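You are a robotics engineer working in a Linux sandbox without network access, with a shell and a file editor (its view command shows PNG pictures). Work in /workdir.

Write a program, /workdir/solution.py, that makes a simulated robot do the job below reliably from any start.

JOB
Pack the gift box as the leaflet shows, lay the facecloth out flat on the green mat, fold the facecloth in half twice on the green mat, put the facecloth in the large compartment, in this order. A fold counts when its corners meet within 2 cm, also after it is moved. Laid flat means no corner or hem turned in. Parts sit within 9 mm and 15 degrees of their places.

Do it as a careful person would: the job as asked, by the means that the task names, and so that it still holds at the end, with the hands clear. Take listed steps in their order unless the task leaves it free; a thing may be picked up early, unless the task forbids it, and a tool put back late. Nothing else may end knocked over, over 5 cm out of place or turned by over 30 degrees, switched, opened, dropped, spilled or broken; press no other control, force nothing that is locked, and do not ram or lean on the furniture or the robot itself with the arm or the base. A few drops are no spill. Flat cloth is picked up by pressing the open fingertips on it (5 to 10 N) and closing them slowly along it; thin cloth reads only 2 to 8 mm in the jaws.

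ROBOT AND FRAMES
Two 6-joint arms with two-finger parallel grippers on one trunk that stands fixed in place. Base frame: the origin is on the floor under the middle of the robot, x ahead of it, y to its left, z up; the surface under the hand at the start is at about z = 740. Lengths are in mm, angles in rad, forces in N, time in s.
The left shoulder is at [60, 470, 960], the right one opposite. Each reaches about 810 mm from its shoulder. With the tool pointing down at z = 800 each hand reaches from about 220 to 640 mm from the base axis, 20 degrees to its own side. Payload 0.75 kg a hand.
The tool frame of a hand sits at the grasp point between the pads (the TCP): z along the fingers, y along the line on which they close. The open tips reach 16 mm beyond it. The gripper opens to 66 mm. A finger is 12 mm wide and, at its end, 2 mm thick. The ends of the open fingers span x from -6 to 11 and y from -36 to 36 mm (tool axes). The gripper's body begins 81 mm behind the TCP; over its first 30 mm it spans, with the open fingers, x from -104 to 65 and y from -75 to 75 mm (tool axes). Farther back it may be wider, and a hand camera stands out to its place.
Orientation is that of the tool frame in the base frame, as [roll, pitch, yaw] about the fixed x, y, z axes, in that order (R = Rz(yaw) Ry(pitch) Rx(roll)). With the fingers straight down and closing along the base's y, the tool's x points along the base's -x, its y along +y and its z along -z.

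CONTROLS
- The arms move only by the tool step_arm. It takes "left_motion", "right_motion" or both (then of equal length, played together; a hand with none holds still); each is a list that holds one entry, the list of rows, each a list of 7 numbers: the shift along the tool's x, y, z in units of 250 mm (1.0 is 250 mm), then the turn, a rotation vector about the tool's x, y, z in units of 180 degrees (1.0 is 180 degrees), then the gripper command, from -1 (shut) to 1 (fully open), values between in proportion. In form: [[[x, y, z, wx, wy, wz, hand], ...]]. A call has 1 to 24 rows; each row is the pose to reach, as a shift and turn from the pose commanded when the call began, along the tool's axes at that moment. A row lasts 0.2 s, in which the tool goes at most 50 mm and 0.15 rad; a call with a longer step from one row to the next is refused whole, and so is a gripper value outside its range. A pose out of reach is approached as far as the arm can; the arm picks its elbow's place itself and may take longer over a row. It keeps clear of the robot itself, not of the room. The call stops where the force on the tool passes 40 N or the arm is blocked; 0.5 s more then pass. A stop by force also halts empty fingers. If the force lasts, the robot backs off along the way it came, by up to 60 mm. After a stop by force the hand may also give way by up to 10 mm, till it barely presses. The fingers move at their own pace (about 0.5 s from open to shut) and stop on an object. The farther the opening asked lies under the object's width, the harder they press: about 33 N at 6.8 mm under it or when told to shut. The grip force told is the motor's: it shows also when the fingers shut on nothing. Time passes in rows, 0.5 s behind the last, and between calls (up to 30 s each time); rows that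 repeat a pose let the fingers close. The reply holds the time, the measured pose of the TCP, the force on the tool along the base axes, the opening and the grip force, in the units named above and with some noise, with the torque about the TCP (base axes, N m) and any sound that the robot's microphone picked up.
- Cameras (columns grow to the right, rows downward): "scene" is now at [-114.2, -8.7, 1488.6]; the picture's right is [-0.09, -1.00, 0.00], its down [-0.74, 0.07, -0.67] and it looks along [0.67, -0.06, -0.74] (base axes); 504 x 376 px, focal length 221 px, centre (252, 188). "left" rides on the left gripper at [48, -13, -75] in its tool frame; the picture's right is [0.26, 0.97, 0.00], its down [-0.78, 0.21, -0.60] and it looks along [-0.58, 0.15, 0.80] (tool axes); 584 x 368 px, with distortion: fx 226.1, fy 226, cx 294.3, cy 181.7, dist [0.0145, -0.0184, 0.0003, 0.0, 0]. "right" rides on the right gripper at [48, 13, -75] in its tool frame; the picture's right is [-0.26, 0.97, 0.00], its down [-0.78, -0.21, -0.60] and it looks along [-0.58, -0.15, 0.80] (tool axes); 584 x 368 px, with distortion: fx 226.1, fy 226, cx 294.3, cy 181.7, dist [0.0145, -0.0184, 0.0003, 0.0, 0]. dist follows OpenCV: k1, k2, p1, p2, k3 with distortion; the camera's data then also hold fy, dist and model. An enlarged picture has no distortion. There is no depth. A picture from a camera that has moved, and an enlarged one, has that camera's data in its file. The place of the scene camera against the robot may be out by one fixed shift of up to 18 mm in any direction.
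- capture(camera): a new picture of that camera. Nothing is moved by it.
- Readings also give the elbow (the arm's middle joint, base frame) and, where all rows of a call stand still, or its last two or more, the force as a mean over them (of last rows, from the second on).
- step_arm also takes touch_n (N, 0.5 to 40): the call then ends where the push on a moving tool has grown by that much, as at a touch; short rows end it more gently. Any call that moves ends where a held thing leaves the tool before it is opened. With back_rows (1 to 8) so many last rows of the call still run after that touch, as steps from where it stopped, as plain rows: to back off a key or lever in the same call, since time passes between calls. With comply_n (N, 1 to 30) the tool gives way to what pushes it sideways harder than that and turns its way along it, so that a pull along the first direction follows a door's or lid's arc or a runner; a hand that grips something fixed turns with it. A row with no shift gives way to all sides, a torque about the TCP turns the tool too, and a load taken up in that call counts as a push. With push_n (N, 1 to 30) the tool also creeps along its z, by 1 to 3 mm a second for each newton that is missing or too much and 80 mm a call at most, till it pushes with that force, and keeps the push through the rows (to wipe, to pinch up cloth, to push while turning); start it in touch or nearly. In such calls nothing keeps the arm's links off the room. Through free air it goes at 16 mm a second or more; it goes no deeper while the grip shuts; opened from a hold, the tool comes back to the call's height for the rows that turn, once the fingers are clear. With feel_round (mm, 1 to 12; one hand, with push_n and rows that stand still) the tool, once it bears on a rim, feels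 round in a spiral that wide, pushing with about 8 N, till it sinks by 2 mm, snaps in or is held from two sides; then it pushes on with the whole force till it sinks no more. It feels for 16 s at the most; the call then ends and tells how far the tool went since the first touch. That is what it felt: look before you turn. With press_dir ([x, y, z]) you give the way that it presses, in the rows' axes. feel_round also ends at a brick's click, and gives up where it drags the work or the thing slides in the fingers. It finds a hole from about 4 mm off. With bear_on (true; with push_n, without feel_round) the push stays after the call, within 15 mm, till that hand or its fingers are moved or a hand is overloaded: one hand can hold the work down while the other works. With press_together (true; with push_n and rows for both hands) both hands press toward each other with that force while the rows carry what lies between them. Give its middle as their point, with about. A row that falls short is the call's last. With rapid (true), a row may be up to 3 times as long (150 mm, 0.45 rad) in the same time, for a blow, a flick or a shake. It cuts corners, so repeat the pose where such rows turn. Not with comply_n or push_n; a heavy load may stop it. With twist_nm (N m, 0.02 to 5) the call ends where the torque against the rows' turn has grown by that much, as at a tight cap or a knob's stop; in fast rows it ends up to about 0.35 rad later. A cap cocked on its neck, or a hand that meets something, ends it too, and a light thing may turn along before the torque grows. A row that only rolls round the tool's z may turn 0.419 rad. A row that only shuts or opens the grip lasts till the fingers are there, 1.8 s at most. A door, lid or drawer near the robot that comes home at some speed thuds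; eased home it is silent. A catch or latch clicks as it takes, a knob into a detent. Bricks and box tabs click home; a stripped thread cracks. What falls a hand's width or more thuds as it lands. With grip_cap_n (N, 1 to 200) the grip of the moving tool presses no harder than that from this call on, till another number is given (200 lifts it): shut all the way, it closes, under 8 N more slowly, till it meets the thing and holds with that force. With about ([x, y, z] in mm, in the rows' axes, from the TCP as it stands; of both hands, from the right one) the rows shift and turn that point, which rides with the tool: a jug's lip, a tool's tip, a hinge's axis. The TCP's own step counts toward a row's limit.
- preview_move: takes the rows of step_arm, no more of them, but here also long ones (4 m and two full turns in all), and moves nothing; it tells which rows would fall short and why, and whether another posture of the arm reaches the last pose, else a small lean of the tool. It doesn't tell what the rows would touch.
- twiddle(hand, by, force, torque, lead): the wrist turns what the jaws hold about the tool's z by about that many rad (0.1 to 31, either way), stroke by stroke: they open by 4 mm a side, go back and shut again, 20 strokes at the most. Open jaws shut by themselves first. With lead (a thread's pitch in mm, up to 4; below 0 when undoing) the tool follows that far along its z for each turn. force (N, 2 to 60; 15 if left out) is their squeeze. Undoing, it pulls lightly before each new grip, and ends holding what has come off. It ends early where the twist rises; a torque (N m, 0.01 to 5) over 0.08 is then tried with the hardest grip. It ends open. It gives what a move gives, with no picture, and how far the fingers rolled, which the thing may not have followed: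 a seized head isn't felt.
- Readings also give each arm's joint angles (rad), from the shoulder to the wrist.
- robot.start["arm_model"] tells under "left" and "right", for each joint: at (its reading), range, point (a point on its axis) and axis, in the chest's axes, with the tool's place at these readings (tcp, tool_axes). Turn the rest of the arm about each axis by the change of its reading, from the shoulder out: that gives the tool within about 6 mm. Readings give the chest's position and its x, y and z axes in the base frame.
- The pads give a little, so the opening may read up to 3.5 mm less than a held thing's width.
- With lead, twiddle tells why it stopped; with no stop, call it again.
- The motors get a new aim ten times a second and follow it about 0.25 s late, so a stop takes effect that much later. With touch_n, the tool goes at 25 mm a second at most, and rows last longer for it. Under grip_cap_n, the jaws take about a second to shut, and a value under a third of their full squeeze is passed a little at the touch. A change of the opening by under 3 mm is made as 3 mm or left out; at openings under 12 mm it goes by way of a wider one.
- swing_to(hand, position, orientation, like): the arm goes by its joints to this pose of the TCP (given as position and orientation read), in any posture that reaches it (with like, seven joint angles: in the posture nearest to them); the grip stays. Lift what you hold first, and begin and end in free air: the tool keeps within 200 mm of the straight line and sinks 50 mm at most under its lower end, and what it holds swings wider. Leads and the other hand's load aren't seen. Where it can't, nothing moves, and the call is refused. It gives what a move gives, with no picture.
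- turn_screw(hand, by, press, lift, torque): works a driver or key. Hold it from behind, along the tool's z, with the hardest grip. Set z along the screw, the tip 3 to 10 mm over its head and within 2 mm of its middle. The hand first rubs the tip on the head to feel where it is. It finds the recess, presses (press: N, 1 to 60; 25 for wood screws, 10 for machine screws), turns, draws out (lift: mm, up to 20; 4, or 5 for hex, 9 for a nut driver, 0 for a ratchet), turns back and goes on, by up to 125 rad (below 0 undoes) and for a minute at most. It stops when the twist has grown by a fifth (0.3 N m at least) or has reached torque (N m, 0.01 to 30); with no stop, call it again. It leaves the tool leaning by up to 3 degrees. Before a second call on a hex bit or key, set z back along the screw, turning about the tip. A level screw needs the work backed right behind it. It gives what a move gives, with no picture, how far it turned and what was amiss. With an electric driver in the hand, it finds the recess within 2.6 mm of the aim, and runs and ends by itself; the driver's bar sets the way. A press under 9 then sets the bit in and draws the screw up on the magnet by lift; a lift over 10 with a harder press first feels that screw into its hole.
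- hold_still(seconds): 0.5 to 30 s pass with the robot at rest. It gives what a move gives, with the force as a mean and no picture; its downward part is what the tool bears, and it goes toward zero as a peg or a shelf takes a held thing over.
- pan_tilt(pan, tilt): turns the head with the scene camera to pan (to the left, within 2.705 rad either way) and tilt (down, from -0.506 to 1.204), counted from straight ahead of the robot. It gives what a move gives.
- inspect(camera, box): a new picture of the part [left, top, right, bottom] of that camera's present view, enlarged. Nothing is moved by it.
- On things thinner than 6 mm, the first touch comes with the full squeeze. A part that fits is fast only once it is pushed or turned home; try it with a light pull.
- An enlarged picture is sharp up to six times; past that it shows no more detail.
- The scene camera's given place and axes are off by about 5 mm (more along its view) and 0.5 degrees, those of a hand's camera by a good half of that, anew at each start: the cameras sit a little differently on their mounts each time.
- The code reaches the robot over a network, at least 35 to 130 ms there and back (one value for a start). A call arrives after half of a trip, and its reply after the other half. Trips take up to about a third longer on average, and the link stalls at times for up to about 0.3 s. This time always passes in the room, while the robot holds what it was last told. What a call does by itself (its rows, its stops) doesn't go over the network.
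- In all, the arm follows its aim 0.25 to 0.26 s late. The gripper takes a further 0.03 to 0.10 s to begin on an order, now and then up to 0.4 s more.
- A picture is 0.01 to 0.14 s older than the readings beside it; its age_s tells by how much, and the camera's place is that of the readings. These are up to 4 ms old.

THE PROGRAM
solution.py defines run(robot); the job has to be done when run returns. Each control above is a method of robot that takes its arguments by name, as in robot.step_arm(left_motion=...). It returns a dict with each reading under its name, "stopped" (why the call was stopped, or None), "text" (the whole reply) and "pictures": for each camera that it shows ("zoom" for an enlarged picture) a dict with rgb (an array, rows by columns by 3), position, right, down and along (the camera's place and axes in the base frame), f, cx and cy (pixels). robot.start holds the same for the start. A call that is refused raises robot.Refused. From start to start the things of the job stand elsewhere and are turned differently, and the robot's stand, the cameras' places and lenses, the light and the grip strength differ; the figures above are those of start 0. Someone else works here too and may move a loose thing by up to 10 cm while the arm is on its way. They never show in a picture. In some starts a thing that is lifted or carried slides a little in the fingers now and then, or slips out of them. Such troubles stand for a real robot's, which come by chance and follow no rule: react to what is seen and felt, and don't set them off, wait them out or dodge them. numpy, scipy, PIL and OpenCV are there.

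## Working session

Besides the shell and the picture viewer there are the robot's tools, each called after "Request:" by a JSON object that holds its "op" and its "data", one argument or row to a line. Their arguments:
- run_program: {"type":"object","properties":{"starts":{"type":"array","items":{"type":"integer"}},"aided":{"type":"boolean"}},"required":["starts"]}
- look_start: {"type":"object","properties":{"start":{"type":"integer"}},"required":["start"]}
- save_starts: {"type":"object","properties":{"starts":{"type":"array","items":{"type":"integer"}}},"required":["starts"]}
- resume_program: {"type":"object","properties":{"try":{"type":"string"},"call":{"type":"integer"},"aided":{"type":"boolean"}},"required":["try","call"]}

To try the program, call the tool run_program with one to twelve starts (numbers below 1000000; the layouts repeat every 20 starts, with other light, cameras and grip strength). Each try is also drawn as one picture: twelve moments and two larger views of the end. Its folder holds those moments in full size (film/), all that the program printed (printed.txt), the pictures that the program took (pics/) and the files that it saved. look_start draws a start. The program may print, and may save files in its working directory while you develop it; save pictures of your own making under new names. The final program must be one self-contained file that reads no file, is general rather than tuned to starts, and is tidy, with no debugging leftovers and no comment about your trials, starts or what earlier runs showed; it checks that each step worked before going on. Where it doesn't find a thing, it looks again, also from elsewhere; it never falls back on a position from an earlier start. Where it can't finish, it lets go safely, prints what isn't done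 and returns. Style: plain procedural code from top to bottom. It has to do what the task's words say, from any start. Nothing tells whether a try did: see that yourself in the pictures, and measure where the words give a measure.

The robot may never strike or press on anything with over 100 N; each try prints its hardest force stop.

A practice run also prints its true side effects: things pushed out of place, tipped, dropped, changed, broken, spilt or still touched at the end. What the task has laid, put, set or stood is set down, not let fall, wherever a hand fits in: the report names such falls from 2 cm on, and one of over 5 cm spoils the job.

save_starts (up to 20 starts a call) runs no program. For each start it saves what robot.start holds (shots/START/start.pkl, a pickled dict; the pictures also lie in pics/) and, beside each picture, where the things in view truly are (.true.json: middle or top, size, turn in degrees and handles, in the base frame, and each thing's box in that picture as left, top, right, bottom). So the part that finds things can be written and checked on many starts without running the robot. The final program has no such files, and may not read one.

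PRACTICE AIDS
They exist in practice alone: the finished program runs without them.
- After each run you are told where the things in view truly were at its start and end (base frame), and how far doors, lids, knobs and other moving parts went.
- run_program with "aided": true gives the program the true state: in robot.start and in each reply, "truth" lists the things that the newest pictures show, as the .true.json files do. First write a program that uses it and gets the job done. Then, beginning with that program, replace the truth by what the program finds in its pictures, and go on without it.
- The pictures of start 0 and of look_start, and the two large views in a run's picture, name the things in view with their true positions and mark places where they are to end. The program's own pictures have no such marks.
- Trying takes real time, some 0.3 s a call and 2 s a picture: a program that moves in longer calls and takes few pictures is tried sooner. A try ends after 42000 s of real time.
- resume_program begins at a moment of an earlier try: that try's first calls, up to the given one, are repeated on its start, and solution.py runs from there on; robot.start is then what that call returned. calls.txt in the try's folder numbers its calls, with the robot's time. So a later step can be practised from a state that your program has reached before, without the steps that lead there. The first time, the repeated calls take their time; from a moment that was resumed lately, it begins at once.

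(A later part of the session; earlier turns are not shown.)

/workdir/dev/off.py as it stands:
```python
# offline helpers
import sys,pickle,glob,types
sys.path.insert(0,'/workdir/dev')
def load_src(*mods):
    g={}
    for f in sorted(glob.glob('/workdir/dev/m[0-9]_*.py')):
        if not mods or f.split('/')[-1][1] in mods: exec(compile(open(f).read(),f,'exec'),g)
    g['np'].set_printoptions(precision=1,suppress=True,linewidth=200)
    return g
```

```bash
cd /workdir; sed -n 310,602p dev/m6_cloth.py
```

```text
def pinch_apex():
    """The left hand lets go of its corner and takes the one that trails, a neighbour of the right hand's."""
    let_go('left')
    held, corners = tips_now('right'), survey_cloth()['corners']
    for corner in [corner for corner in corners if 150 < norm(corner['tip'] - held) < 300][:1]:
        hem = max(corner['sides'], key=lambda side: side @ (held - corner['tip']))
        return pinch({'left': grip_pose('left', corner['tip'] + 28 * corner['inward'], bearing(hem))}, corner['height'])
    return False


def fetch_cloth():
    """The right hand brings the cloth back onto the mat if it lies in the box or over its wall."""
    for _ in range(4):
        view = look_at(compartment(70), 20)
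        inside = ndimage.distance_transform_edt(cloth_mask(view, compartment(70)))
        spots = carry(place_frame(S['box']), level_grid((-130, -50), (-60, 71), BOX_FLOOR, 10).reshape(-1, 3))
        depths = sample(inside, project(view, spots + 12 * UP)) * norm(spots[0] - view['frame'][:3, 3]) / view['focal'][0]
        if depths.max() < 8:
            return
        if pinch({'right': grip_pose('right', spots[depths.argmax()], S['box'][2] + 90)}, 30, 44):
            go('right', [hold_pose('right', in_box(-90, y, TABLE + z), S['aim']['right'][3]) for y, z in ((20, 200), (40, 370))], step=25)
        put_down()


def stroke(hand, spot, way, travel):
    """Press the shut fingers on the cloth at this spot and slide it so far toward `way`."""
    pose = pinch_pose(hand, spot - UP, bearing(way) + 90)
    if pose is None or not go(hand, [within_reach(hand, shifted(pose, z * UP)) for z in (130, 40)], 0, step=40, turn=7.5):
        return
    settle(hand, within=2, tries=1)
    go(hand, pose, step=8, rest=1)
    start, reach = tips_now(hand), travel + 4
    for _ in range(3):
        go(hand, within_reach(hand, shifted(pose, reach * way)), step=5)
        slid = (tips_now(hand) - start) @ way
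        log('stroke', tips_now(hand) - start, start - spot, S['reply'][hand + '_ft_force'])  #D
        if slid > travel - 2:
            break
        reach += min(8, travel - slid)
    go(hand, [within_reach(hand, shifted(pose, slid * way + z * UP)) for z in (0, 30, 110)], step=12)
    S['width'][hand] = 66.0
    park(hand)


def smooth_corner(cloth):
    """Where a ridge shortens the hems at a near corner, slide that corner out to their full length; False if there is none."""
    near_right, near_left, far_left, far_right = square_corners(cloth)
    slack = np.maximum(0, SIDE - 2 - hem_lengths(cloth))
    hand, corner, beside, behind, side_slack = 'right', near_right, near_left, far_right, slack[3]
    if slack[1] > max(slack[3], 8):
        hand, corner, beside, behind, side_slack = 'left', near_left, near_right, far_left, slack[1]
    outward_hems = unit(corner - beside), unit(corner - behind)
    shift = slack[0] * outward_hems[0] + side_slack * outward_hems[1]
    if cloth['area'] < 0.88 * SIDE ** 2 or slack[2] > 12 or not 10 < norm(shift) < 60:
        return False
    log('SMOOTH', hand, shift)  #D
    stroke(hand, corner - 17 * sum(outward_hems), unit(shift), norm(shift))
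    return True


def flatten_cloth():
    """Open the cloth out and lay it down, again and again until it lies flat on the mat; returns its top view."""
    misses = strokes = 0
    while S['reply']['clock'] < PATIENCE:
        fetch_cloth()
        cloth = flat_view()
        if lies_flat(cloth) and lies_in_place(cloth):
            return cloth
        if strokes < 2 and not lies_flat(cloth) and smooth_corner(cloth):
            strokes += 1
            continue
        misses, strokes = 0 if pinch_corner(misses) else misses + 1, 0
        if not misses and take_lowest_corner() and lay_tent() and pinch_apex():
            lay_square()
        put_down()
    raise RuntimeError('the facecloth would not lie flat')


def first_fold(cloth):
    """Pinch the middles of the side hems, lift the cloth doubled, and drag it down away from the robot."""
    near_right, near_left, far_left, far_right = square_corners(cloth)
    right, left = (nearest_rim(cloth, far + (SIDE / 2 + 2.5) * unit(near - far)) for near, far in ((near_right, far_right), (near_left, far_left)))
    along = unit(left - right)
    poses = {'right': grip_pose('right', right + 20 * along, bearing(along)), 'left': grip_pose('left', left - 20 * along, bearing(-along))}
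    log('fold poses', poses, bearing(along))  #D
    if not pinch(poses, 5, 44):
        return False
    span, x = hands_apart(), seen_from('mat', (left + right) / 2)[0]
    move_pair([sheet_poses(x, 160, span), sheet_poses(-150, 160, span)], step=20)
    span = stretch(lambda span: sheet_poses(-185, 150, span), span + 10)
    if not move_pair([sheet_poses(-185, 145, span)], rest=2):
        return False
    settle(*HANDS, within=8, tries=0)
    snap('hang', [tips_now('left'), tips_now('right'), on_mat(-150, 0)], 60)  #D
    path = [(14, 124), (55, 90), (95, 55), (135, 25), (160, 12), (175, 8)]
    return move_pair([sheet_poses(dragged - 185, z, span) for dragged, z in path], step=15)


def scoop_pose(hand, lower_tip, inward, width):
    """The pose that leans toward `inward` as far as the gripper's body allows, with the lower fingertip at this point."""
    tilt = min(60 if hand == 'left' else 55, 45 + width / 4)
    across = np.cos(np.radians(tilt)) * inward + np.sin(np.radians(tilt)) * UP
    return hold_pose(hand, lower_tip + (width / 2 + 2) * across, wrap(bearing(inward) + 90, 180), tilt * inward)


def scoop(hand, edge, inward, depth, width):
    """Work the lower finger over the mat under an edge and shut the upper one on it; returns where it gripped.

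    The finger saws along the edge as it goes in, so that the hems ride up on it and are not pushed ahead.
    """
    def pose(x, z, aside=0, opened=width):
        return scoop_pose(hand, edge + x * inward + z * UP + aside * np.cross(UP, inward), inward, opened)

    def lag():
        return tips_aim(hand) - tips_now(hand)

    go(hand, [within_reach(hand, shifted(pose(-17, 0), z * UP)) for z in (130, 20)], width, step=40, turn=7.5)
    settle(hand, within=1.5, tries=2)
    go(hand, [pose(-17, 6), pose(-17, -2)], step=8)
    level = -2 - lag()[2]
    log('scoop probe', level, lag(), S['reply'][hand + '_ft_force'])  #D
    go(hand, pose(-7, level), step=4)
    log('scoop trial', lag(), S['reply'][hand + '_ft_force'])  #D
    level += min(0, lag()[2]) - 0.5
    strokes = [pose(x, level + np.clip(x - 7, 0, 14) / 7, 13 * MIRROR[hand] * (-1) ** k) for k, x in enumerate(np.linspace(-4, depth, 10))]
    go(hand, [*strokes, pose(depth, level + 2)], step=9)
    log('scoop in', lag(), S['reply'][hand + '_ft_force'])  #D
    go(hand, pose(depth, level + 1), grip_cap_n=200)
    H['tag'] = 'edge'; look(hand); H['tag'] = 'edgeH'; look_at([edge], 80); H['tag'] = None; log('IN', stack())  #D
    for _ in range(4):
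        widths = [*np.arange(opening(hand) - 6, 9, -6), 0]
        play({hand: [pose(depth, level + 1, 0, max(opened, 10)) for opened in widths]}, {hand: widths})
        if not slipped():
            break
    squeeze(hand)
    return tips_now(hand)


def lean_back(hand, point, way, yaw, most):
    """A pose at the point with the wrist ahead of the fingers toward `way`, by `most` degrees or as many as it can."""
    poses = (tips_pose(point, yaw, -lean * way) for lean in np.arange(most, -30, -3))
    return next((pose for pose in poses if reachable(hand, pose)), hold_pose(hand, point, yaw))


def slip_off(hand, way, width, aside):
    """Open, lower finger nearly still, then draw the fingers off the held edge: so far toward `way`, and up."""
    tool = pose_frame(S['aim'][hand])
    upper = tool[:3, 1] * -np.sign(tool[:3, 1] @ way)
    opened = within_reach(hand, shifted(S['aim'][hand], 0.3 * (width - opening(hand)) * (upper @ UP * UP + 0.4 * upper)))
    go(hand, opened, width, step=3, rest=1)
    first = shifted(opened, aside * way + 8 * UP)
    go(hand, [within_reach(hand, shifted(first, z * UP + extra * way)) for z, extra in ((0, 0), (35, 8), (110, 8))], step=10)


def take_end(hand, cloth, offset, depth, width):
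    """Scoop up the folded cloth's end on this hand's side, and look that no layer stays behind.

    Returns how far the grip lies from the near corner, along that end and inward; or None.
    """
    side = -MIRROR[hand]
    for attempt in range(3):
        corner, along, _ = short_end(cloth, side)
        inward = side * np.cross(along, UP)
        gripped = scoop(hand, corner + (offset - 7 * attempt) * along, inward, depth, width) - corner
        low = S['aim'][hand]
        go(hand, [within_reach(hand, shifted(low, x * inward + z * UP)) for x, z in ((2, 20), (22, 70))], step=12)
        H['ftag'] = 'lifted'  #D
        stayed = top_values(flat_view(), 'mask', [corner + s * along + t * inward for s in (5, 10, 15) for t in (12, 18, 24)]).mean()
        H['ftag'] = 'flat'; log('TAKE', hand, opening(hand), 'stayed', stayed, gripped @ along, gripped @ inward, stack())  #D
        if holds_cloth(hand) and stayed < 0.4:
            return gripped @ along, gripped @ inward
        go(hand, [shifted(low, 20 * UP), shifted(low, 8 * UP)], step=12)
        slip_off(hand, -inward, width, depth + 10)
        park(hand)
        cloth = flat_view()
    return None


def second_fold(cloth):
    """Take both layers at the strip's left end, draw the strip away from the box, and turn that half over like a page.

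    Returns where the lower half's corners lie, or None.
    """
    grip = take_end('left', cloth, 51, 26, 60)
    if grip is None:
        return None
    corner, along, _ = short_end(cloth, -1)
    away, start = heading(S['mat'][2] + 90), tips_aim('left') * (1, 1, 0) + MAT_TOP * UP
    go('left', hold_pose('left', start + 50 * UP, S['aim']['left'][3], -10 * away), step=12)
    for _ in range(3):
        pull = BOX_WIDE + 188 - seen_from('box', corner)[1]
        if pull < 6:
            break
        start += (pull + 15) * away
        go('left', hold_pose('left', start + 50 * UP, S['aim']['left'][3], -10 * away), step=12)
        H['ftag'] = 'pulled'  #D
        corner, along, _ = short_end(flat_view(), -1)
        H['ftag'] = 'flat'; log('PULLED', stack(), 'corner', seen_from('mat', corner), bearing(along) - S['mat'][2])  #D
    inward = np.cross(UP, along)
    end = corner + (grip[0] - 0.5) * along + (grip[1] - 3.5) * inward
    way, yaw = unit(end - start), bearing(along)
    path = [hold_pose('left', start + share * (end - start) + z * UP, yaw, lean * way) for share, z, lean in ((0.22, 72, 10), (0.5, 88, 5))]
    path += [lean_back('left', start + share * (end - start) + z * UP, way, yaw, lean) for share, z, lean in ((0.8, 62, 25), (0.97, 30, 42), (1, 18, 42))]
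    go('left', path[:4], step=12)
    settle('left', within=2, tries=1)
    go('left', path[4], step=12)
    snap('turn', [start, end], 90); log('TURNED', stack(), S['aim']['left'], tips_now('left') - tips_aim('left'))  #D
    held = holds_cloth('left')
    slip_off('left', way, 36, 30)
    return corner + 3 * inward if held else None


def stow_cloth(cloth):
    """Take all four layers at their hems, lift the packet over the wall and drag it down in the large compartment.

    The fingers keep the lean at which they took hold until the packet lies, for bending it more would shear its layers.
    """
    def pose(y, z, lean=55):
        lean = H.get('lean', 55) if lean == 55 else lean  #D
        return hold_pose('right', in_box(grip[0] - 135, y, BOX_FLOOR + z), S['box'][2], lean * heading(S['box'][2] + 90))

    grip = take_end('right', cloth, 53, 34, 50)
    if grip is None:
        return False
    here, deeper = seen_from('box', tips_aim('right'))[1], grip[1] - 39
    go('right', [pose(here + 5, 100), pose(here + 10, 180), pose(60, 180), pose(60, 135 - deeper)], step=15, rest=3)
    snap('carry', [tips_now('right'), in_box(-67, 60)], 90); log('HUNG', stack('box'), seen_from('box', tips_now('right')), grip)  #D
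    go('right', [pose(54, 105 - deeper), pose(24, 75), pose(deeper - 16, 48)], step=12)
    snap('carry', [tips_now('right'), in_box(-67, 60)], 90); log('DRAGGED', steps())  #D
    go('right', [pose(deeper - 23, 27, 40), pose(deeper - 27, 14, 22)], step=12)
    snap('carry', [tips_now('right'), in_box(-67, 60)], 90); log('LAID', H.get('lean'), steps())  #D
    held = holds_cloth('right')
    slip_off('right', heading(S['box'][2] - 90), 60, 8)
    return held


def corner_spread(corner, yaw, hidden):
    """How far apart the packet's corners lie: those that the right hand's camera finds near `corner`, and any that may be hidden."""
    target, views = corner + (5, 5, 12), []
    for turn, slant in ((20, 30), (45, 38), (70, 30)):
        toward_eye = np.cos(np.radians(slant)) * UP - np.sin(np.radians(slant)) * heading(yaw + turn)
        poses = (camera_pose('right', target + reach * toward_eye, target, yaw + 60 + spin, 12)
                 for reach, spin in itertools.product((210, 250, 300), (0, -30, 30, -60, 60)))
        pose = next((pose for pose in poses if reachable('right', pose) and has_room('right', pose)), None)
        if pose is not None:
            go('right', [pose] if views else [within_reach('right', shifted(pose, 50 * UP)), pose], 66, step=40, rest=2)
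            views.append(look_at(target, 60, 'right'))
    park('right')
    place = flat_frame(*corner[:2], MAT_TOP, yaw)
    found = layer_corners(views, place) if len(views) > 1 else []
    if H['truth']: log('LAYERS', np.round(found).astype(int).tolist(), 'true', np.round(sorted(carry(np.linalg.inv(place), corners()), key=lambda p: p[2])).astype(int).tolist(), 'hidden', [carry(np.linalg.inv(place), p)[:2] for p in hidden])  #D
    else: log('LAYERS', np.round(found).astype(int).tolist())  #D
    H.setdefault('spreads', []).append(dict(views=views, place=place, hidden=hidden, truth=corners() if H['truth'] else None, call=H['calls']))  #D
    if len(found) < 2 or found[:, 2].max() < 17:
        return np.inf
    return distance.pdist(np.array([*carry(place, found), *hidden])[:, :2]).max()


def fold_and_stow(cloth):
    """One go at both folds and at the box, with a look after each; True if the packet then lies there with its corners together."""
    folded = first_fold(cloth)
    put_down()
    H['ftag'] = 'fold1'  #D
    strip = flat_view()
    H['ftag'] = 'flat'; log('STACK1', folded, is_strip(strip), fold1_text(), stack(), [round(short_end(strip, side)[2]) for side in (-1, 1)])  #D
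    if not (folded and is_strip(strip)):
        return False
    ckpt('fold1_%d' % H['calls'])  #D
    follow('box', look_at_box())
    lower_corners = second_fold(strip)
    put_down()
    H['ftag'] = 'fold2'  #D
    packet = flat_view()
    H['ftag'] = 'flat'; log('STACK2', lower_corners is not None, is_packet(packet), steps())  #D
    if lower_corners is None or not is_packet(packet):
        return False
    apart = corner_spread(lower_corners, S['mat'][2], [lower_corners])
    log('SPREAD mat %.1f' % apart, spread())  #D
    apart = 0 if H.get('always') else apart  #D
    if apart > CORNERS_MEET:
        return False
    ckpt('fold2_%d' % H['calls'])  #D
    follow('box', look_at_box())
    stowed = stow_cloth(flat_view())
    put_down()
    H['tag'] = 'stowed'  #D
    if not (stowed and follow('box', look_at_box()) and lies_in_compartment()):
        H['tag'] = None; log('STACK3', False, steps())  #D
        return False
    H['tag'] = None; log('STACK3', True, steps())  #D
    apart = corner_spread(in_box(-135, -58), S['box'][2], [])
    log('SPREAD box %.1f' % apart, spread())  #D
    return apart <= CORNERS_MEET
```

```bash
cd /workdir; cat dev/m5_clothsee.py
```

```text
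# ---------------------------------------------------------------- seeing the cloth

SIDE = 288.0                                # of the facecloth's outline
HALF = 147.0                                # from its corners to a fold
PITCH = 1.5                                 # of a top view


def disc(radius):
    size = 2 * int(round(radius)) + 1
    return cv2.getStructuringElement(cv2.MORPH_ELLIPSE, (size, size))


def morph(mask, operation, radius):
    return cv2.morphologyEx(mask.astype(np.uint8), operation, disc(radius)) > 0


def largest_part(mask):
    labels, count = ndimage.label(mask)
    return labels == np.argmax(np.bincount(labels.ravel(), minlength=2)[1:]) + 1


def tint(view, sigma=0.8):
    """log(green / red) and log(blue / green), counted from what this camera makes of the mat."""
    return np.diff(log_colour(view, sigma), axis=2) - S['mat_tint'][view['name']]


def cloth_mask(view, region):
    """The facecloth's pixels, yellow with white stripes, within the outline of the points `region`."""
    scale = view['focal'][0] / norm(np.mean(region, axis=0) - view['frame'][:3, 3])
    green, blue = np.moveaxis(tint(view), 2, 0)
    on, level = hull_mask(view, mat_corners(-3)), blur(view['rgb'][..., 1], 0.8)
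    allowed = hull_mask(view, region) & clear_of_fingers(view) & (green < -0.27) & (green > -0.95)
    allowed &= on | (level > 0.3 * np.percentile(level[allowed], 90)) if allowed.any() else False
    yellow = morph(allowed & (blue < -0.36), cv2.MORPH_OPEN, 1.5 * scale)
    yellow &= largest_part(morph(yellow, cv2.MORPH_CLOSE, 11 * scale))
    if not yellow.any():
        return yellow
    bright = view['rgb'][..., 1] > 0.8 * np.median(view['rgb'][..., 1][yellow])
    white = morph(allowed & bright & (blue > -0.01), cv2.MORPH_OPEN, 2 * scale) & morph(yellow, cv2.MORPH_DILATE, 14 * scale)
    between = allowed & morph(yellow | white, cv2.MORPH_CLOSE, 11 * scale)
    rims = allowed & (green < -0.32) & on & (bright | morph(yellow, cv2.MORPH_DILATE, 16 * scale))
    rims = morph(rims, cv2.MORPH_OPEN, 1.2 * scale)
    return ndimage.binary_fill_holes(largest_part(morph(yellow | white | between | rims, cv2.MORPH_CLOSE, 2 * scale)))


def grain(view):
    """The fine texture of a picture, at an even contrast."""
    level = np.log(view['rgb'][..., :2].mean(axis=2) + 8)
    detail = blur(level, 0.6) - blur(level, 2.2)
    return detail / np.sqrt(blur(detail ** 2, 2.5) + 2e-5) * clear_of_fingers(view)


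def relief(views, mask, origin, normal, depths):
    """The places of the first view's masked pixels, by matching the views on planes `depths` along `normal`."""
    low, high = np.maximum([columns.min() - 8, rows.min() - 8], 0), np.array([columns.max(), rows.max()]) + 9
    crop = np.s_[low[1]:high[1], low[0]:high[0]]
    grains = [grain(view) for view in views]
    own, inside, eye = grains[0][crop], mask[crop].astype(np.float32), views[0]['frame'][:3, 3]
    frame_corners = vec((0, 0), (1, 0), (1, 1), (0, 1)) * (high - low)
    lines, scores = sight_lines(views[0], frame_corners + low), []
    for depth in depths:
        on_plane = eye + lines * (((origin - eye) @ normal + depth) / (lines @ normal))[:, None]
        agree = energy = 0
        for view, other in zip(views[1:], grains[1:]):
            warp = cv2.getPerspectiveTransform(np.float32(frame_corners), np.float32(project(view, on_plane)))
            other = cv2.warpPerspective(other, warp, own.shape[::-1], flags=cv2.INTER_LINEAR | cv2.WARP_INVERSE_MAP)
            agree, energy = agree + own * other, energy + (own ** 2 * (other != 0) + other ** 2) / 2
        scores.append(sum(share * blur(agree * inside, sigma) / (blur(energy * inside, sigma) + 0.05) for sigma, share in ((2.5, 0.6), (7, 0.4))))
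    depth, score = np.zeros((2, *own.shape), np.float32)
    depth[mask[crop]], score[mask[crop]] = peaks(np.array(scores)[:, mask[crop]].T, depths)
    sure = score > 0.4
    sure &= abs(depth - ndimage.median_filter(nearest_values(depth, sure), 15)) < 6
    patches = ndimage.label(sure & (ndimage.morphological_gradient(nearest_values(depth, sure), 3) < 8))[0]
    sure = (patches > 0) & (np.bincount(patches.ravel())[patches] > 120)
    depth = cv2.medianBlur(nearest_values(depth, sure), 5)[mask[crop]]
    lines = sight_lines(views[0], np.c_[columns, rows])
    return eye + lines * (((origin - eye) @ normal + depth) / (lines @ normal))[:, None]


def nearest_values(image, known):
    """The image with every unknown pixel taken from the nearest known one."""
    return image[tuple(ndimage.distance_transform_edt(~known, return_distances=False, return_indices=True))]


def top_view(points, floor):
    """The cloth from straight above: heights over `floor` on a grid, and its outline (anticlockwise, every mm)."""
    origin = points[:, :2].min(axis=0) - 30
    cells = np.round((points[:, :2] - origin) / PITCH).astype(int)
    height = np.full(cells.max(axis=0) + 21, -99, np.float32)
    np.maximum.at(height, tuple(cells.T), points[:, 2] - floor)
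    seen = height > -99
    mask = ndimage.binary_fill_holes(largest_part(morph(morph(seen, cv2.MORPH_CLOSE, 2), cv2.MORPH_OPEN, 1)))
    rim = max(cv2.findContours(mask.astype(np.uint8), cv2.RETR_EXTERNAL, cv2.CHAIN_APPROX_NONE)[0], key=len)[:, 0, ::-1]
    rim = ndimage.gaussian_filter1d(origin + PITCH * rim, 1.2, axis=0, mode='wrap')
    length = np.r_[0, np.cumsum(np.linalg.norm(np.diff(rim, axis=0), axis=1))]
    outline = np.stack([np.interp(np.arange(length[-1]), length, rim[:, k]) for k in (0, 1)], axis=1)
    return dict(origin=origin, mask=mask, height=nearest_values(height, seen) * mask, outline=outline, floor=floor,
                area=mask.sum() * PITCH ** 2, middle=np.r_[origin + PITCH * np.argwhere(mask).mean(axis=0), floor])


def top_values(cloth, key, points):
    return sample(cloth[key], ((np.asarray(points)[..., :2] - cloth['origin']) / PITCH)[..., ::-1])


def fit_line(points):
    """Middle, direction (from the first point toward the last) and scatter of a run of points."""
    middle = points.mean(axis=0)
    _, spread, axes = np.linalg.svd(points - middle, full_matrices=False)
    return middle, axes[0] * np.sign(axes[0] @ (points[-1] - points[0])), spread[-1] / np.sqrt(len(points))


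def crossing(a, u, b, v):
    return a + u * np.linalg.lstsq(np.c_[u, -v], b - a, rcond=None)[0][0]


def outline_corners(cloth):
    """The outline's convex corners, each with a `doubt` that is low for a true corner lying single and flat."""
    outline, found = cloth['outline'], []
    back, ahead = (unit(np.roll(outline, k, axis=0) - outline) for k in (24, -24))
    bend = np.degrees(np.arctan2(ahead[:, 0] * back[:, 1] - ahead[:, 1] * back[:, 0], np.sum(ahead * back, axis=1))) % 360
    for k in np.nonzero((bend == ndimage.minimum_filter1d(bend, 31, mode='wrap')) & (bend < 148))[0]:
        (a, u, rough_a), (b, v, rough_b) = (fit_line(outline[(k + sense * np.arange(6, 42)) % len(outline)]) for sense in (1, -1))
        tip, inward = crossing(a, u, b, v), np.r_[unit(u + v), 0]
        blunt, angle = norm(tip - outline[k]), np.degrees(np.arccos(np.clip(u @ v, -1, 1)))
        tip = np.r_[tip if blunt < 6 else outline[k], cloth['floor']]
        heights = top_values(cloth, 'height', [tip[:2] + s * u + t * v for s in range(6, 40, 4) for t in range(6, 46 - s, 4)])
        doubt = abs(angle - 90) / 12 + max(0, blunt - 3) / 3 + (rough_a + rough_b) / 1.5 + max(0, np.percentile(heights, 80) - 7) / 4
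        found.append(dict(tip=tip, inward=inward, sides=(np.r_[u, 0], np.r_[v, 0]), angle=angle, height=float(np.median(heights)), doubt=doubt))
    return sorted(found, key=lambda corner: corner['doubt'])


def table_region():
    """The space in which the cloth may lie: the mat, the table to its left, and a little more."""
    return np.array([on_mat(x, y, z) for x in (-215, 260) for y in (-215, 330) for z in (TABLE, TABLE + 70)])


def compartment(height):
    """The corners of the large compartment, on its floor and so high over it."""
    return np.array([in_box(x, y, BOX_FLOOR + z) for x in (WALL - BOX_LONG, DIVIDER_X[0]) for y in (-BOX_WIDE, BOX_WIDE) for z in (0, height)])


def rough_outline(region):
    """Points round the cloth as the head camera sees it, taken to lie on the mat."""
    view = look_at(region, 0)
    mask = cloth_mask(view, region)
    if mask.sum() < 300:
        raise RuntimeError('the facecloth was not found')
    rim = cv2.findContours(mask.astype(np.uint8), cv2.RETR_EXTERNAL, cv2.CHAIN_APPROX_NONE)[0][0][::6, 0]
    return on_level(view, rim, MAT_TOP + 6)


def survey_poses(hand, points):
    """Three hand poses, as near and as steep as may be, from which all these points are seen."""
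    target = (points.min(axis=0) + points.max(axis=0)) / 2
    out = unit((target - S['shoulder'][hand]) * (1, 1, 0))
    side, options = np.cross(UP, out), []
    for reach, slant, turn, dip in itertools.product((280, 340, 400, 460, 520, 580), (5, 15, 25, 33), (0, -30, 30, -60, 60), (13, 17, 21, 25)):
        eye = target + reach * (np.cos(np.radians(slant)) * UP - np.sin(np.radians(slant)) * out)
        eyes = [eye + reach * (a * side - b * out) for a, b in ((0.14, 0.05), (0, 0), (-0.1, 0.11))]
        pose = camera_pose(hand, eye, target, bearing(out) + turn, dip)
        if reachable(hand, pose):
            cost = reach + 5 * slant + abs(turn) / 2 + 100 * max(0, 10 - free_margin(hand, pose, points))
            options.append((cost, eyes, bearing(out) + turn, dip))
    for _, eyes, yaw, dip in sorted(options, key=lambda option: option[0]):
        poses = [camera_pose(hand, eye, target, yaw, dip) for eye in eyes]
        if all(reachable(hand, pose) for pose in poses):
            return poses
    raise RuntimeError('the facecloth lies out of reach')


def survey_cloth(hand='left'):
    """Look at the lying cloth from three places and return its top view."""
    rough, views = rough_outline(table_region()), []
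    for pose in survey_poses(hand, rough):
        go(hand, pose, 66, step=40, turn=7.5, rest=2)
        views.append(look_at(rough, 60, hand))
        told = views[-1]['frame']
        close, found = align_view(views[-1], ['mat'], 4)
        if close < max(40, 0.7 * found):
            views[-1]['frame'] = told
    views = views[1:] + views[:1]
    mask = cloth_mask(views[0], np.r_[table_region()])
    cloth = top_view(relief(views, mask, on_mat(0, 0), UP, np.arange(-9, 100, 1.5)), MAT_TOP)
    cloth['corners'] = outline_corners(cloth)
    return cloth


def flat_view(height=3.0):
    """The top view of a cloth that lies low on the mat, from the head camera alone."""
    region = np.r_[mat_corners(60), mat_corners(60, MAT_TOP + 30)]
    view = look_at(region, 0)
    follow('mat', view)
    rows, columns = np.nonzero(cloth_mask(view, mat_corners(120)))
    if len(rows) < 300:
        rows, columns = np.nonzero(cloth_mask(view := look_at(table_region(), 0), table_region()))
    if len(rows) < 300:
        raise RuntimeError('the facecloth was not found')
    cloth = top_view(on_level(view, np.c_[columns, rows], MAT_TOP + height), MAT_TOP)
    cloth['corners'] = outline_corners(cloth)
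    return cloth


def corner_toward(cloth, direction):
    """The point of the outline that lies farthest toward this bearing on the mat."""
    way = heading(S['mat'][2] + direction)[:2]
    return np.r_[cloth['outline'][np.argmax(cloth['outline'] @ way)] + way, cloth['floor']]


def nearest_rim(cloth, point):
    return np.r_[cloth['outline'][np.argmin(np.linalg.norm(cloth['outline'] - point[:2], axis=1))], cloth['floor']]


def square_corners(cloth):
    """Near right, near left, far left and far right corner."""
    return np.array([corner_toward(cloth, direction) for direction in (-135, 135, 45, -45)])


def hem_lengths(cloth):
    """Of the near, left, far and right hem."""
    corners = square_corners(cloth)
    return np.linalg.norm(np.roll(corners, -1, axis=0) - corners, axis=1)


def bulge(cloth):
    """How far the outline strays from the straight lines between the four corners."""
    corners = np.float32(square_corners(cloth)[:, :2])
    return max(abs(cv2.pointPolygonTest(corners, (float(x), float(y)), True)) for x, y in cloth['outline'][::4])


def lies_flat(cloth):
    """Whether the whole square of the cloth is seen, with no corner or hem turned in."""
    return cloth['area'] > 0.985 * SIDE ** 2 and abs(hem_lengths(cloth) - SIDE + 2.5).max() < 13.5 and bulge(cloth) < 16


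def lies_in_place(cloth):
    """Whether the spread cloth lies wholly on the mat, and near enough for the right hand."""
    return abs(seen_from('mat', square_corners(cloth))[:, :2]).max() < MAT_HALF + 10 and seen_from('mat', cloth['middle'])[0] < 0


def short_end(cloth, side):
    """The near corner at the left (1) or right (-1) end of the folded cloth, the way along that end, and its length.

    The hems lie loose there, so the corner is counted back from the fold on the far side.
    """
    outline = cloth['outline']
    k = np.argmax(outline @ heading(S['mat'][2] + side * 135)[:2])
    hems = [fit_line(outline[(k + sense * np.arange(10, 80)) % len(outline)])[:2] for sense in (1, -1)]
    along = max((way for _, way in hems), key=lambda way: way @ heading(S['mat'][2])[:2])
    corner = crossing(*hems[0], *hems[1])
    corner = corner if norm(corner - outline[k]) < 15 else outline[k]
    ahead, inward = (outline - corner) @ along, (outline - corner) @ (side * along[::-1] * (1, -1))
    fold = ahead[(ahead > 100) & (abs(inward - 45) < 25)]
    length = np.median(fold) if len(fold) else 0.0
    return np.r_[corner + (length - HALF if len(fold) else 0) * along, cloth['floor']], np.r_[along, 0], length


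def is_strip(cloth):
    """Whether the outline is that of a cloth folded once, hem on hem."""
    return 0.5 < cloth['area'] / SIDE ** 2 < 0.58 and all(130 < short_end(cloth, side)[2] < 160 for side in (-1, 1))


def is_packet(cloth):
    return 0.24 < cloth['area'] / SIDE ** 2 < 0.33


def lies_in_compartment():
    """Whether the head camera sees a packet in the large compartment, and nothing of it over the walls."""
    region = [in_box(x, y, z) for x in (-BOX_LONG - 40, DIVIDER_X[0]) for y in (-BOX_WIDE - 60, BOX_WIDE + 60) for z in (TABLE, BOX_TOP + 20)]
    view = look_at(region, 0)
    rows, columns = np.nonzero(cloth_mask(view, region))
    if len(rows) < 300:
        return False
    cloth = top_view(seen_from('box', on_level(view, np.c_[columns, rows], BOX_FLOOR + 15)), BOX_FLOOR)
    log('boxed area %.3f' % (cloth['area'] / SIDE ** 2), cloth['outline'].min(axis=0), cloth['outline'].max(axis=0))  #D
    return is_packet(cloth) and bool(np.all(abs(cloth['outline'] - (-67.5, 0)) < (97 + 6, BOX_WIDE + 6)))


def layer_corners(views, place):
    """The corners (x, y, z) of the folded cloth's layers, in a frame whose axes run along its hems, near its origin.

    Seen from outside, hems are dark and the face above them is bright: a corner is where all views show such a right angle.
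    """
    heights, span, pitch, score = np.arange(2, 32, 1.5), (-40, 55), 0.5, 1.0
    grids = np.array([carry(place, level_grid(span, span, z, pitch)) for z in heights])
    for view in views:
        pixels, hems = project(view, grids), []
        level = ndimage.gaussian_filter(sample(log_colour(view)[..., 0], pixels), (0, 1.3, 1.3))
        for across, along in ((1, 2), (2, 1)):
            run = ndimage.uniform_filter1d(np.clip(np.gradient(level, axis=across) / 0.08, 0, 1), 16, axis=along)
            hems.append(np.roll(run, -9, along) - 0.5 * np.roll(run, 12, along))
        yellow = ndimage.uniform_filter(sample(tint(view)[..., 1] < -0.3, pixels), (0, 4, 4))
        score = score * np.maximum(np.minimum(*hems) * np.roll(yellow, (-4, -4), (1, 2)), 0) ** (1 / len(views))
    score = ndimage.gaussian_filter(score, (0.7, 1, 1))
    best = score.max(axis=0)
    found = np.argwhere((best == ndimage.maximum_filter(best, 11)) & (best > 0.34))
    return np.c_[span[0] + pitch * found, heights[score.argmax(axis=0)[tuple(found.T)]]]
```

```bash
cd /workdir; ls runs | tail -14; sed -n 322,340p runs/051_start9/calls.txt | cut -c1-260; cat dev/t46.py
```

```text
050_start6
050_start7
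051_start1
051_start10
051_start12
051_start13
051_start14
051_start17
051_start18
051_start19
051_start3
051_start4
051_start5
051_start9
322 543.1 s step_arm
323 543.1 s inspect
324 543.9 s step_arm
325 544.0 s inspect
326 545.4 s step_arm
327 545.5 s inspect
328 553.0 s step_arm
329 554.7 s step_arm
330 555.5 s step_arm
331 555.5 s inspect
332 555.7 s inspect
333 555.8 s inspect
334 556.8 s swing_to
335 558.7 s step_arm
336 558.7 s inspect
337 559.6 s step_arm
338 559.6 s inspect
339 561.1 s step_arm
340 561.1 s inspect
# track identity of the four corners through the stow
from off import *
import re
globals().update(load_src())
for d in [d for r in sys.argv[1].split(',') for d in sorted(glob.glob(f'/workdir/runs/{r}_start*'))]:
    D=pickle.load(open(d+'/data.pkl','rb')); seq=None
    for v in D['views']:
        if 'facecloth' not in v['truth'] or v['box'] is None: continue
        S['box']=v['box']; c=seen_from('box',v['truth']['facecloth']['own_corners'])
        if v['tag']=='fold2': seq=[]; o=np.argsort(c[:,2])
        if seq is not None and v['tag'] in('fold2','edgeH','carry','stowed'):
            q=c[o]; seq.append((v['tag'][0],q[0]-q[1:].mean(0),q[3]-q[2],q[1]-q[2]))
            if v['tag']=='stowed':
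                print(d.split('start')[1].rjust(2),'L1x',*['%s%.0f'%(t,a[0]) for t,a,b,e in seq],'| L4-L3 y',*['%.0f'%(b[1]) for t,a,b,e in seq],'| L4-L3 x',*['%.0f'%(b[0]) for t,a,b,e in seq]); seq=None
```

```bash
cd /workdir; cat dev/m2_calib.py
```

```text
# ---------------------------------------------------------------- mat, box and calibration

MAT_HALF, MAT_TOP = 175.0, TABLE + 4
BOX_LONG, BOX_WIDE, BOX_TOP, BOX_FLOOR, WALL = 167.5, 103.5, TABLE + 40, TABLE + 3, 3.0
DIVIDER_TOP, DIVIDER_X = TABLE + 36, (30.5, 99.5)
ARM_DOUBT = np.r_[np.radians([1.2, 0.6, 0.6, 3, 3, 3]), 5, 5, 3, np.radians([0.3, 0.3]), 2, 2, 2, np.radians([0.3] * 3)]
SCENE_DOUBT = np.r_[10, 10, 10, np.radians([0.5] * 3)]


def rectangle(half_x, half_y, z):
    """The sides of a level rectangle, anticlockwise."""
    corners = [(half_x, -half_y, z), (half_x, half_y, z), (-half_x, half_y, z), (-half_x, -half_y, z)]
    return list(zip(corners, corners[1:] + corners[:1]))


def place_frame(place):
    """The frame of a thing that lies flat at [x, y, yaw]; its z stays that of the room."""
    return flat_frame(place[0], place[1], 0, place[2])


def find_mat(view, near=(450, 130), reach=260):
    """Rough place of the mat: a green square with no green round it."""
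    inside, outside = (along_segments(rectangle(MAT_HALF + d, MAT_HALF + d, MAT_TOP), 25)[0] for d in (-8, 8))
    green = np.clip((greenness(view, 1.0) - 0.25) * 5, -1, 1)
    weights = np.r_[np.ones(len(inside)), -np.ones(len(outside))] / (2 * len(inside))
    return best_place(*search_places([(view, green, np.r_[inside, outside], weights)], near, reach, np.arange(-24, 25, 1.5)))


def find_box(view, near=(450, -170), reach=260):
    """Rough place of the box: red walls round a floor that is not red."""
    walls = np.concatenate([along_segments(rectangle(BOX_LONG - 2, BOX_WIDE - 2, z), 20)[0] for z in (TABLE + 12, TABLE + 32)])
    floor = level_grid((-100, 20), (-50, 51), BOX_FLOOR, 25).reshape(-1, 3)
    red = np.clip((-greenness(view, 1.0) - 0.35) * 3, 0, 1)
    weights = np.r_[np.full(len(walls), 1 / len(walls)), np.full(len(floor), -1 / len(floor))]
    return best_place(*search_places([(view, red, np.r_[walls, floor], weights)], near, reach, np.arange(-30, 31, 1.5)))


def landmark_edges(name, eye):
    """Edges of the mat or box as (kind, points, directions) in its frame, as seen from `eye` in that frame.

    A step edge has the green of the mat, or the red of the box, on its left as seen from the eye.
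    """
    if name == 'mat':
        lines = [pair for g in range(-150, 151, 50)
                 for pair in (((g, -150, MAT_TOP), (g, 150, MAT_TOP)), ((-150, g, MAT_TOP), (150, g, MAT_TOP)))]
        return [('grid', *along_segments(lines, 10)), ('green', *along_segments(rectangle(MAT_HALF, MAT_HALF, MAT_TOP), 10))]
    outer, inner = (BOX_LONG, BOX_WIDE), (BOX_LONG - WALL, BOX_WIDE - WALL)
    steps = []
    for k, (a, b) in enumerate(rectangle(*outer, BOX_TOP)):
        from_outside = np.cross(np.subtract(b, a), eye - a)[2] < 0
        steps.append(rectangle(*inner, BOX_TOP)[k][::-1] if from_outside else (a, b))
    side = BOX_WIDE - WALL - 3
    dividers = [((x, -side, DIVIDER_TOP), (x, side, DIVIDER_TOP)) for x in DIVIDER_X]
    dividers += [((DIVIDER_X[0] + 4, y, DIVIDER_TOP), (DIVIDER_X[1] - 4, y, DIVIDER_TOP)) for y in (-50.75, 0, 50.75)]
    dividers += [((DIVIDER_X[1] + 4, y, DIVIDER_TOP), (BOX_LONG - 8, y, DIVIDER_TOP)) for y in (-33.8, 33.8)]
    return [('red', *along_segments(steps, 8)), ('divider', *along_segments(dividers, 8))]


def match_landmark(view, name, place, search):
    """Look `search` pixels to either side of the landmark's edges: (points, pixels, normals) of those found."""
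    matrix = place_frame(place)
    if 'colour' not in view:
        view['colour'], view['clear'] = np.dstack([blur(view['rgb'][..., 1], 0.7), greenness(view)]), clear_of_fingers(view)
    offsets = np.arange(-search - 4, search + 4.1, 0.5)
    inner, found = offsets[8:-8], []
    for kind, points, directions in landmark_edges(name, carry(np.linalg.inv(matrix), view['frame'][:3, 3])):
        pixels, normals, profile = cross_sections(view, view['colour'], carry(matrix, points), directions @ matrix[:3, :3].T, offsets)
        level, tint = np.log(profile[..., 0] + 8), profile[..., 1]
        left, right = tint[:, 1:-15], tint[:, 15:-1]
        if kind in ('grid', 'divider'):
            response = level[:, 8:-8] - np.maximum(level[:, 1:-15], level[:, 15:-1])
            if kind == 'grid':
                response *= np.minimum(left, right) > 0.2
            shape = profile[:, 8:-8, 0] * (response > 0.03)
        else:
            sense = 1 if kind == 'green' else -1
            response = sense * (left - right) * (sense * left > 0.3) * (sense * right < 0.45) / 5
            shape = abs(profile[:, 10:-6, 0] - profile[:, 6:-10, 0]) * (response > 0.05)
        offset, height = peaks(shape * np.maximum(response, 0) ** 0.25, inner)
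        pixels = pixels + normals * offset[:, None]
        good = (height > 0) & in_picture(view, pixels, 6) & (sample(view['clear'], pixels) > 0.9)
        if kind in ('grid', 'divider') and search > 9:
            good[:] = False
        found.append((points[good], pixels[good], normals[good]))
    return [np.concatenate(parts) for parts in zip(*found)]


def edge_gaps(view, camera, place, match):
    points, pixels, normals = match
    return np.sum((project(view, carry(place_frame(place), points), camera) - pixels) * normals, axis=1)


def robust_fit(gaps, start, doubt, scale, centre=None, rounds=4):
    """Gauss-Newton fit with Cauchy weights on the gaps and a normal prior on the parameters."""
    x = np.array(start, float)
    centre = x.copy() if centre is None else centre
    for _ in range(rounds):
        base = gaps(x)
        slopes = np.stack([(gaps(x + 1e-3 * doubt[k] * np.eye(len(x))[k]) - base) / 1e-3 for k in range(len(x))], axis=1)
        weights = 1 / (scale ** 2 + base ** 2)
        x = x - doubt * np.linalg.solve(slopes.T * weights @ slopes + np.eye(len(x)), slopes.T @ (weights * base) + (x - centre) / doubt)
    return x


def align_view(view, names, spread):
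    """Match a view with the landmarks from a rough camera pose; keeps the matches in the view."""
    told = view['frame']
    pivot = (told @ np.linalg.inv(S['camera'][view['name']]))[:3, 3] if view['name'] != 'scene' else told[:3, 3]

    def moved(x):
        return frame(rot(x[3:]), pivot - rot(x[3:]) @ pivot + x[:3]) @ told

    x = np.zeros(6)
    for search in [s for s in (45, 32, 22, 14, 9, 6, 4, 3) if s <= spread]:
        view['matches'] = {name: match_landmark(view, name, S[name], search) for name in names}
        x = robust_fit(lambda x: np.concatenate([edge_gaps(view, moved(x), S[name], m) for name, m in view['matches'].items()]),
                       x, np.r_[[4.0] * 3, [0.03] * 3], search / 3, np.zeros(6), 3)
        view['frame'] = moved(x)
    gaps = np.concatenate([edge_gaps(view, view['frame'], S[name], m) for name, m in view['matches'].items()])
    return int(np.sum(abs(gaps) < 1)), len(gaps)


def adjust(views):
    """Fit both arms, the head camera, the mat and the box to the matches of all views at once."""
    def unpack(x):
        return dict(left=x[:17], right=x[17:34], scene=x[34:40], mat=x[40:43], box=x[43:46])

    def gaps(x):
        values, result = unpack(x), []
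        for view in views:
            camera = camera_frame(view, values[view['name']])
            result += [edge_gaps(view, camera, values[name], match) for name, match in view['matches'].items()]
        return np.concatenate(result)

    start = np.r_[S['errors']['left'], S['errors']['right'], S['scene_error'], S['mat'], S['box']]
    doubt = np.r_[ARM_DOUBT, ARM_DOUBT, SCENE_DOUBT, [100.0] * 6]
    for scale in (6.0, 1.0):
        start = robust_fit(gaps, start, doubt, scale, np.r_[np.zeros(40), start[40:]], 3)
    values = unpack(start)
    S.update(errors={hand: values[hand] for hand in HANDS}, scene_error=values['scene'], mat=values['mat'], box=values['box'])
    for view in views:
        view['frame'] = camera_frame(view)
    return float(np.median(abs(gaps(start))))


def on_mat(x, y, z=MAT_TOP):
    return carry(place_frame(S['mat']), (x, y, z))


def in_box(x, y, z=BOX_FLOOR):
    return carry(place_frame(S['box']), (x, y, z))


def seen_from(name, points):
    """The points in the frame of the mat or of the box."""
    return carry(np.linalg.inv(place_frame(S[name])), points)


def mat_corners(beyond=0.0, z=MAT_TOP):
    return np.array([on_mat(x * (MAT_HALF + beyond), y * (MAT_HALF + beyond), z) for x in (-1, 1) for y in (-1, 1)])


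def look_at_box():
    return look_at([in_box(x, y, z) for x in (-BOX_LONG, BOX_LONG) for y in (-BOX_WIDE, BOX_WIDE) for z in (TABLE, BOX_TOP + 55)], 30)


def follow(name, view):
    """Fit the mat or the box anew to a view of the head camera, in case it has been moved; False if it is not seen."""
    for place in (S[name], None):
        if place is None:
            view = look_at([S[name] * (1, 1, 0) + (x, y, TABLE) for x in (-280, 280) for y in (-280, 280)], 0)
            place = dict(mat=find_mat, box=find_box)[name](view, S[name], 130)[0]
        for search in (14, 9, 5, 3):
            match = match_landmark(view, name, place, search)
            place = robust_fit(lambda x: edge_gaps(view, view['frame'], x, match), place, vec(10, 10, 3), search / 4, rounds=3)
        close = np.sum(abs(edge_gaps(view, view['frame'], place, match)) < 0.8)
        log(name, place - S[name], close, len(match[0]))  #D
        if close > max(45, 0.55 * len(match[0])):
            S[name] = place if norm(place - S[name]) > 0.8 else S[name]
            return True
    return False


def within_reach(hand, pose):
    """The pose, drawn toward the shoulder as far as needed for the arm to reach it."""
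    pose = np.array(pose, float)
    for _ in range(40):
        if reachable(hand, pose):
            break
        pose[:2] += 10 * unit(S['shoulder'][hand][:2] - pose[:2])
    return pose


def calibrate():
    """Find the mat and the box, then fit the errors of both arms and all cameras to pictures of them."""
    for hand in HANDS:
        pin_command(hand)
    park(*HANDS)
    for pan, tilt in ((-0.1, 0.8), (0.15, 0.9), (-0.3, 0.9)):
        S['reply'] = S['robot'].pan_tilt(pan=pan, tilt=tilt)
        S['mat'], score = find_mat(look('scene'))
        if score > 0.4:
            break
    else:
        raise RuntimeError('the green mat was not found')
    S['box'] = vec(S['mat'][0], S['mat'][1] - 310, 0)
    views = [look_at(mat_corners(), 35)]
    align_view(views[0], ['mat'], 22)
    adjust(views)
    S['box'], score = find_box(look_at([(200, -450, TABLE), (700, 100, TABLE), (200, 100, TABLE), (700, -450, TABLE)]))
    if score < 0.25:
        raise RuntimeError('the gift box was not found')
    views.append(look_at_box())
    align_view(views[1], ['box'], 14)
    adjust(views)
    stations = {
        'left': [pose_at(on_mat(-120, 0, TABLE + 240), 0), pose_at(on_mat(-170, -90, TABLE + 140), 25),
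                 pose_at(on_mat(-190, 90, TABLE + 110), -10, 20, 70), pose_at(on_mat(-60, 140, TABLE + 130), -90),
                 pose_at(on_mat(70, 130, TABLE + 140), -150), pose_at(on_mat(30, -40, TABLE + 170), -45, 25),
                 pose_at(on_mat(-150, 30, TABLE + 380), -20, 10)],
        'right': [pose_at(on_mat(-150, -190, TABLE + 230), 55, 10), pose_at(on_mat(-160, -110, TABLE + 140), 25, 25, 60),
                  pose_at(on_mat(-90, -170, TABLE + 130), 115, 20, 60), pose_at(in_box(10, 0, TABLE + 160), 10, 10),
                  pose_at(in_box(-40, 50, TABLE + 190), -70), pose_at(in_box(-190, -30, TABLE + 190), 15),
                  pose_at(in_box(-30, -190, TABLE + 230), 90)]}
    for hand in HANDS:
        taken = 0
        for station in stations[hand]:
            station = within_reach(hand, station)
            go(hand, [shifted(S['aim'][hand], max(0, station[2] - S['aim'][hand][2]) * UP), station] if taken else station)
            view = look(hand)
            names = ['mat'] if hand == 'left' or taken == 0 else ['mat', 'box']
            close, found = align_view(view, names, (45, 22, 14, 9)[min(taken, 3)])
            if close > max(50, 0.6 * found):
                views.append(view)
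                adjust(views)
                taken += 1
                S['aim'][hand] = frame_pose(hand, tool_now(hand))
        if taken < 4:
            raise RuntimeError(f'the {hand} hand could not be calibrated')
        park(hand)
    for view in views:
        align_view(view, list(view['matches']), 4)
    for name in ('scene', *HANDS):
        tints = np.concatenate([np.diff(log_colour(view), axis=2)[hull_mask(view, mat_corners(-10)) & view['clear']]
                                for view in views if view['name'] == name])
        S['mat_tint'][name] = np.median(tints[tints[:, 0] > np.percentile(tints[:, 0], 40)], axis=0)
    return adjust(views)
```

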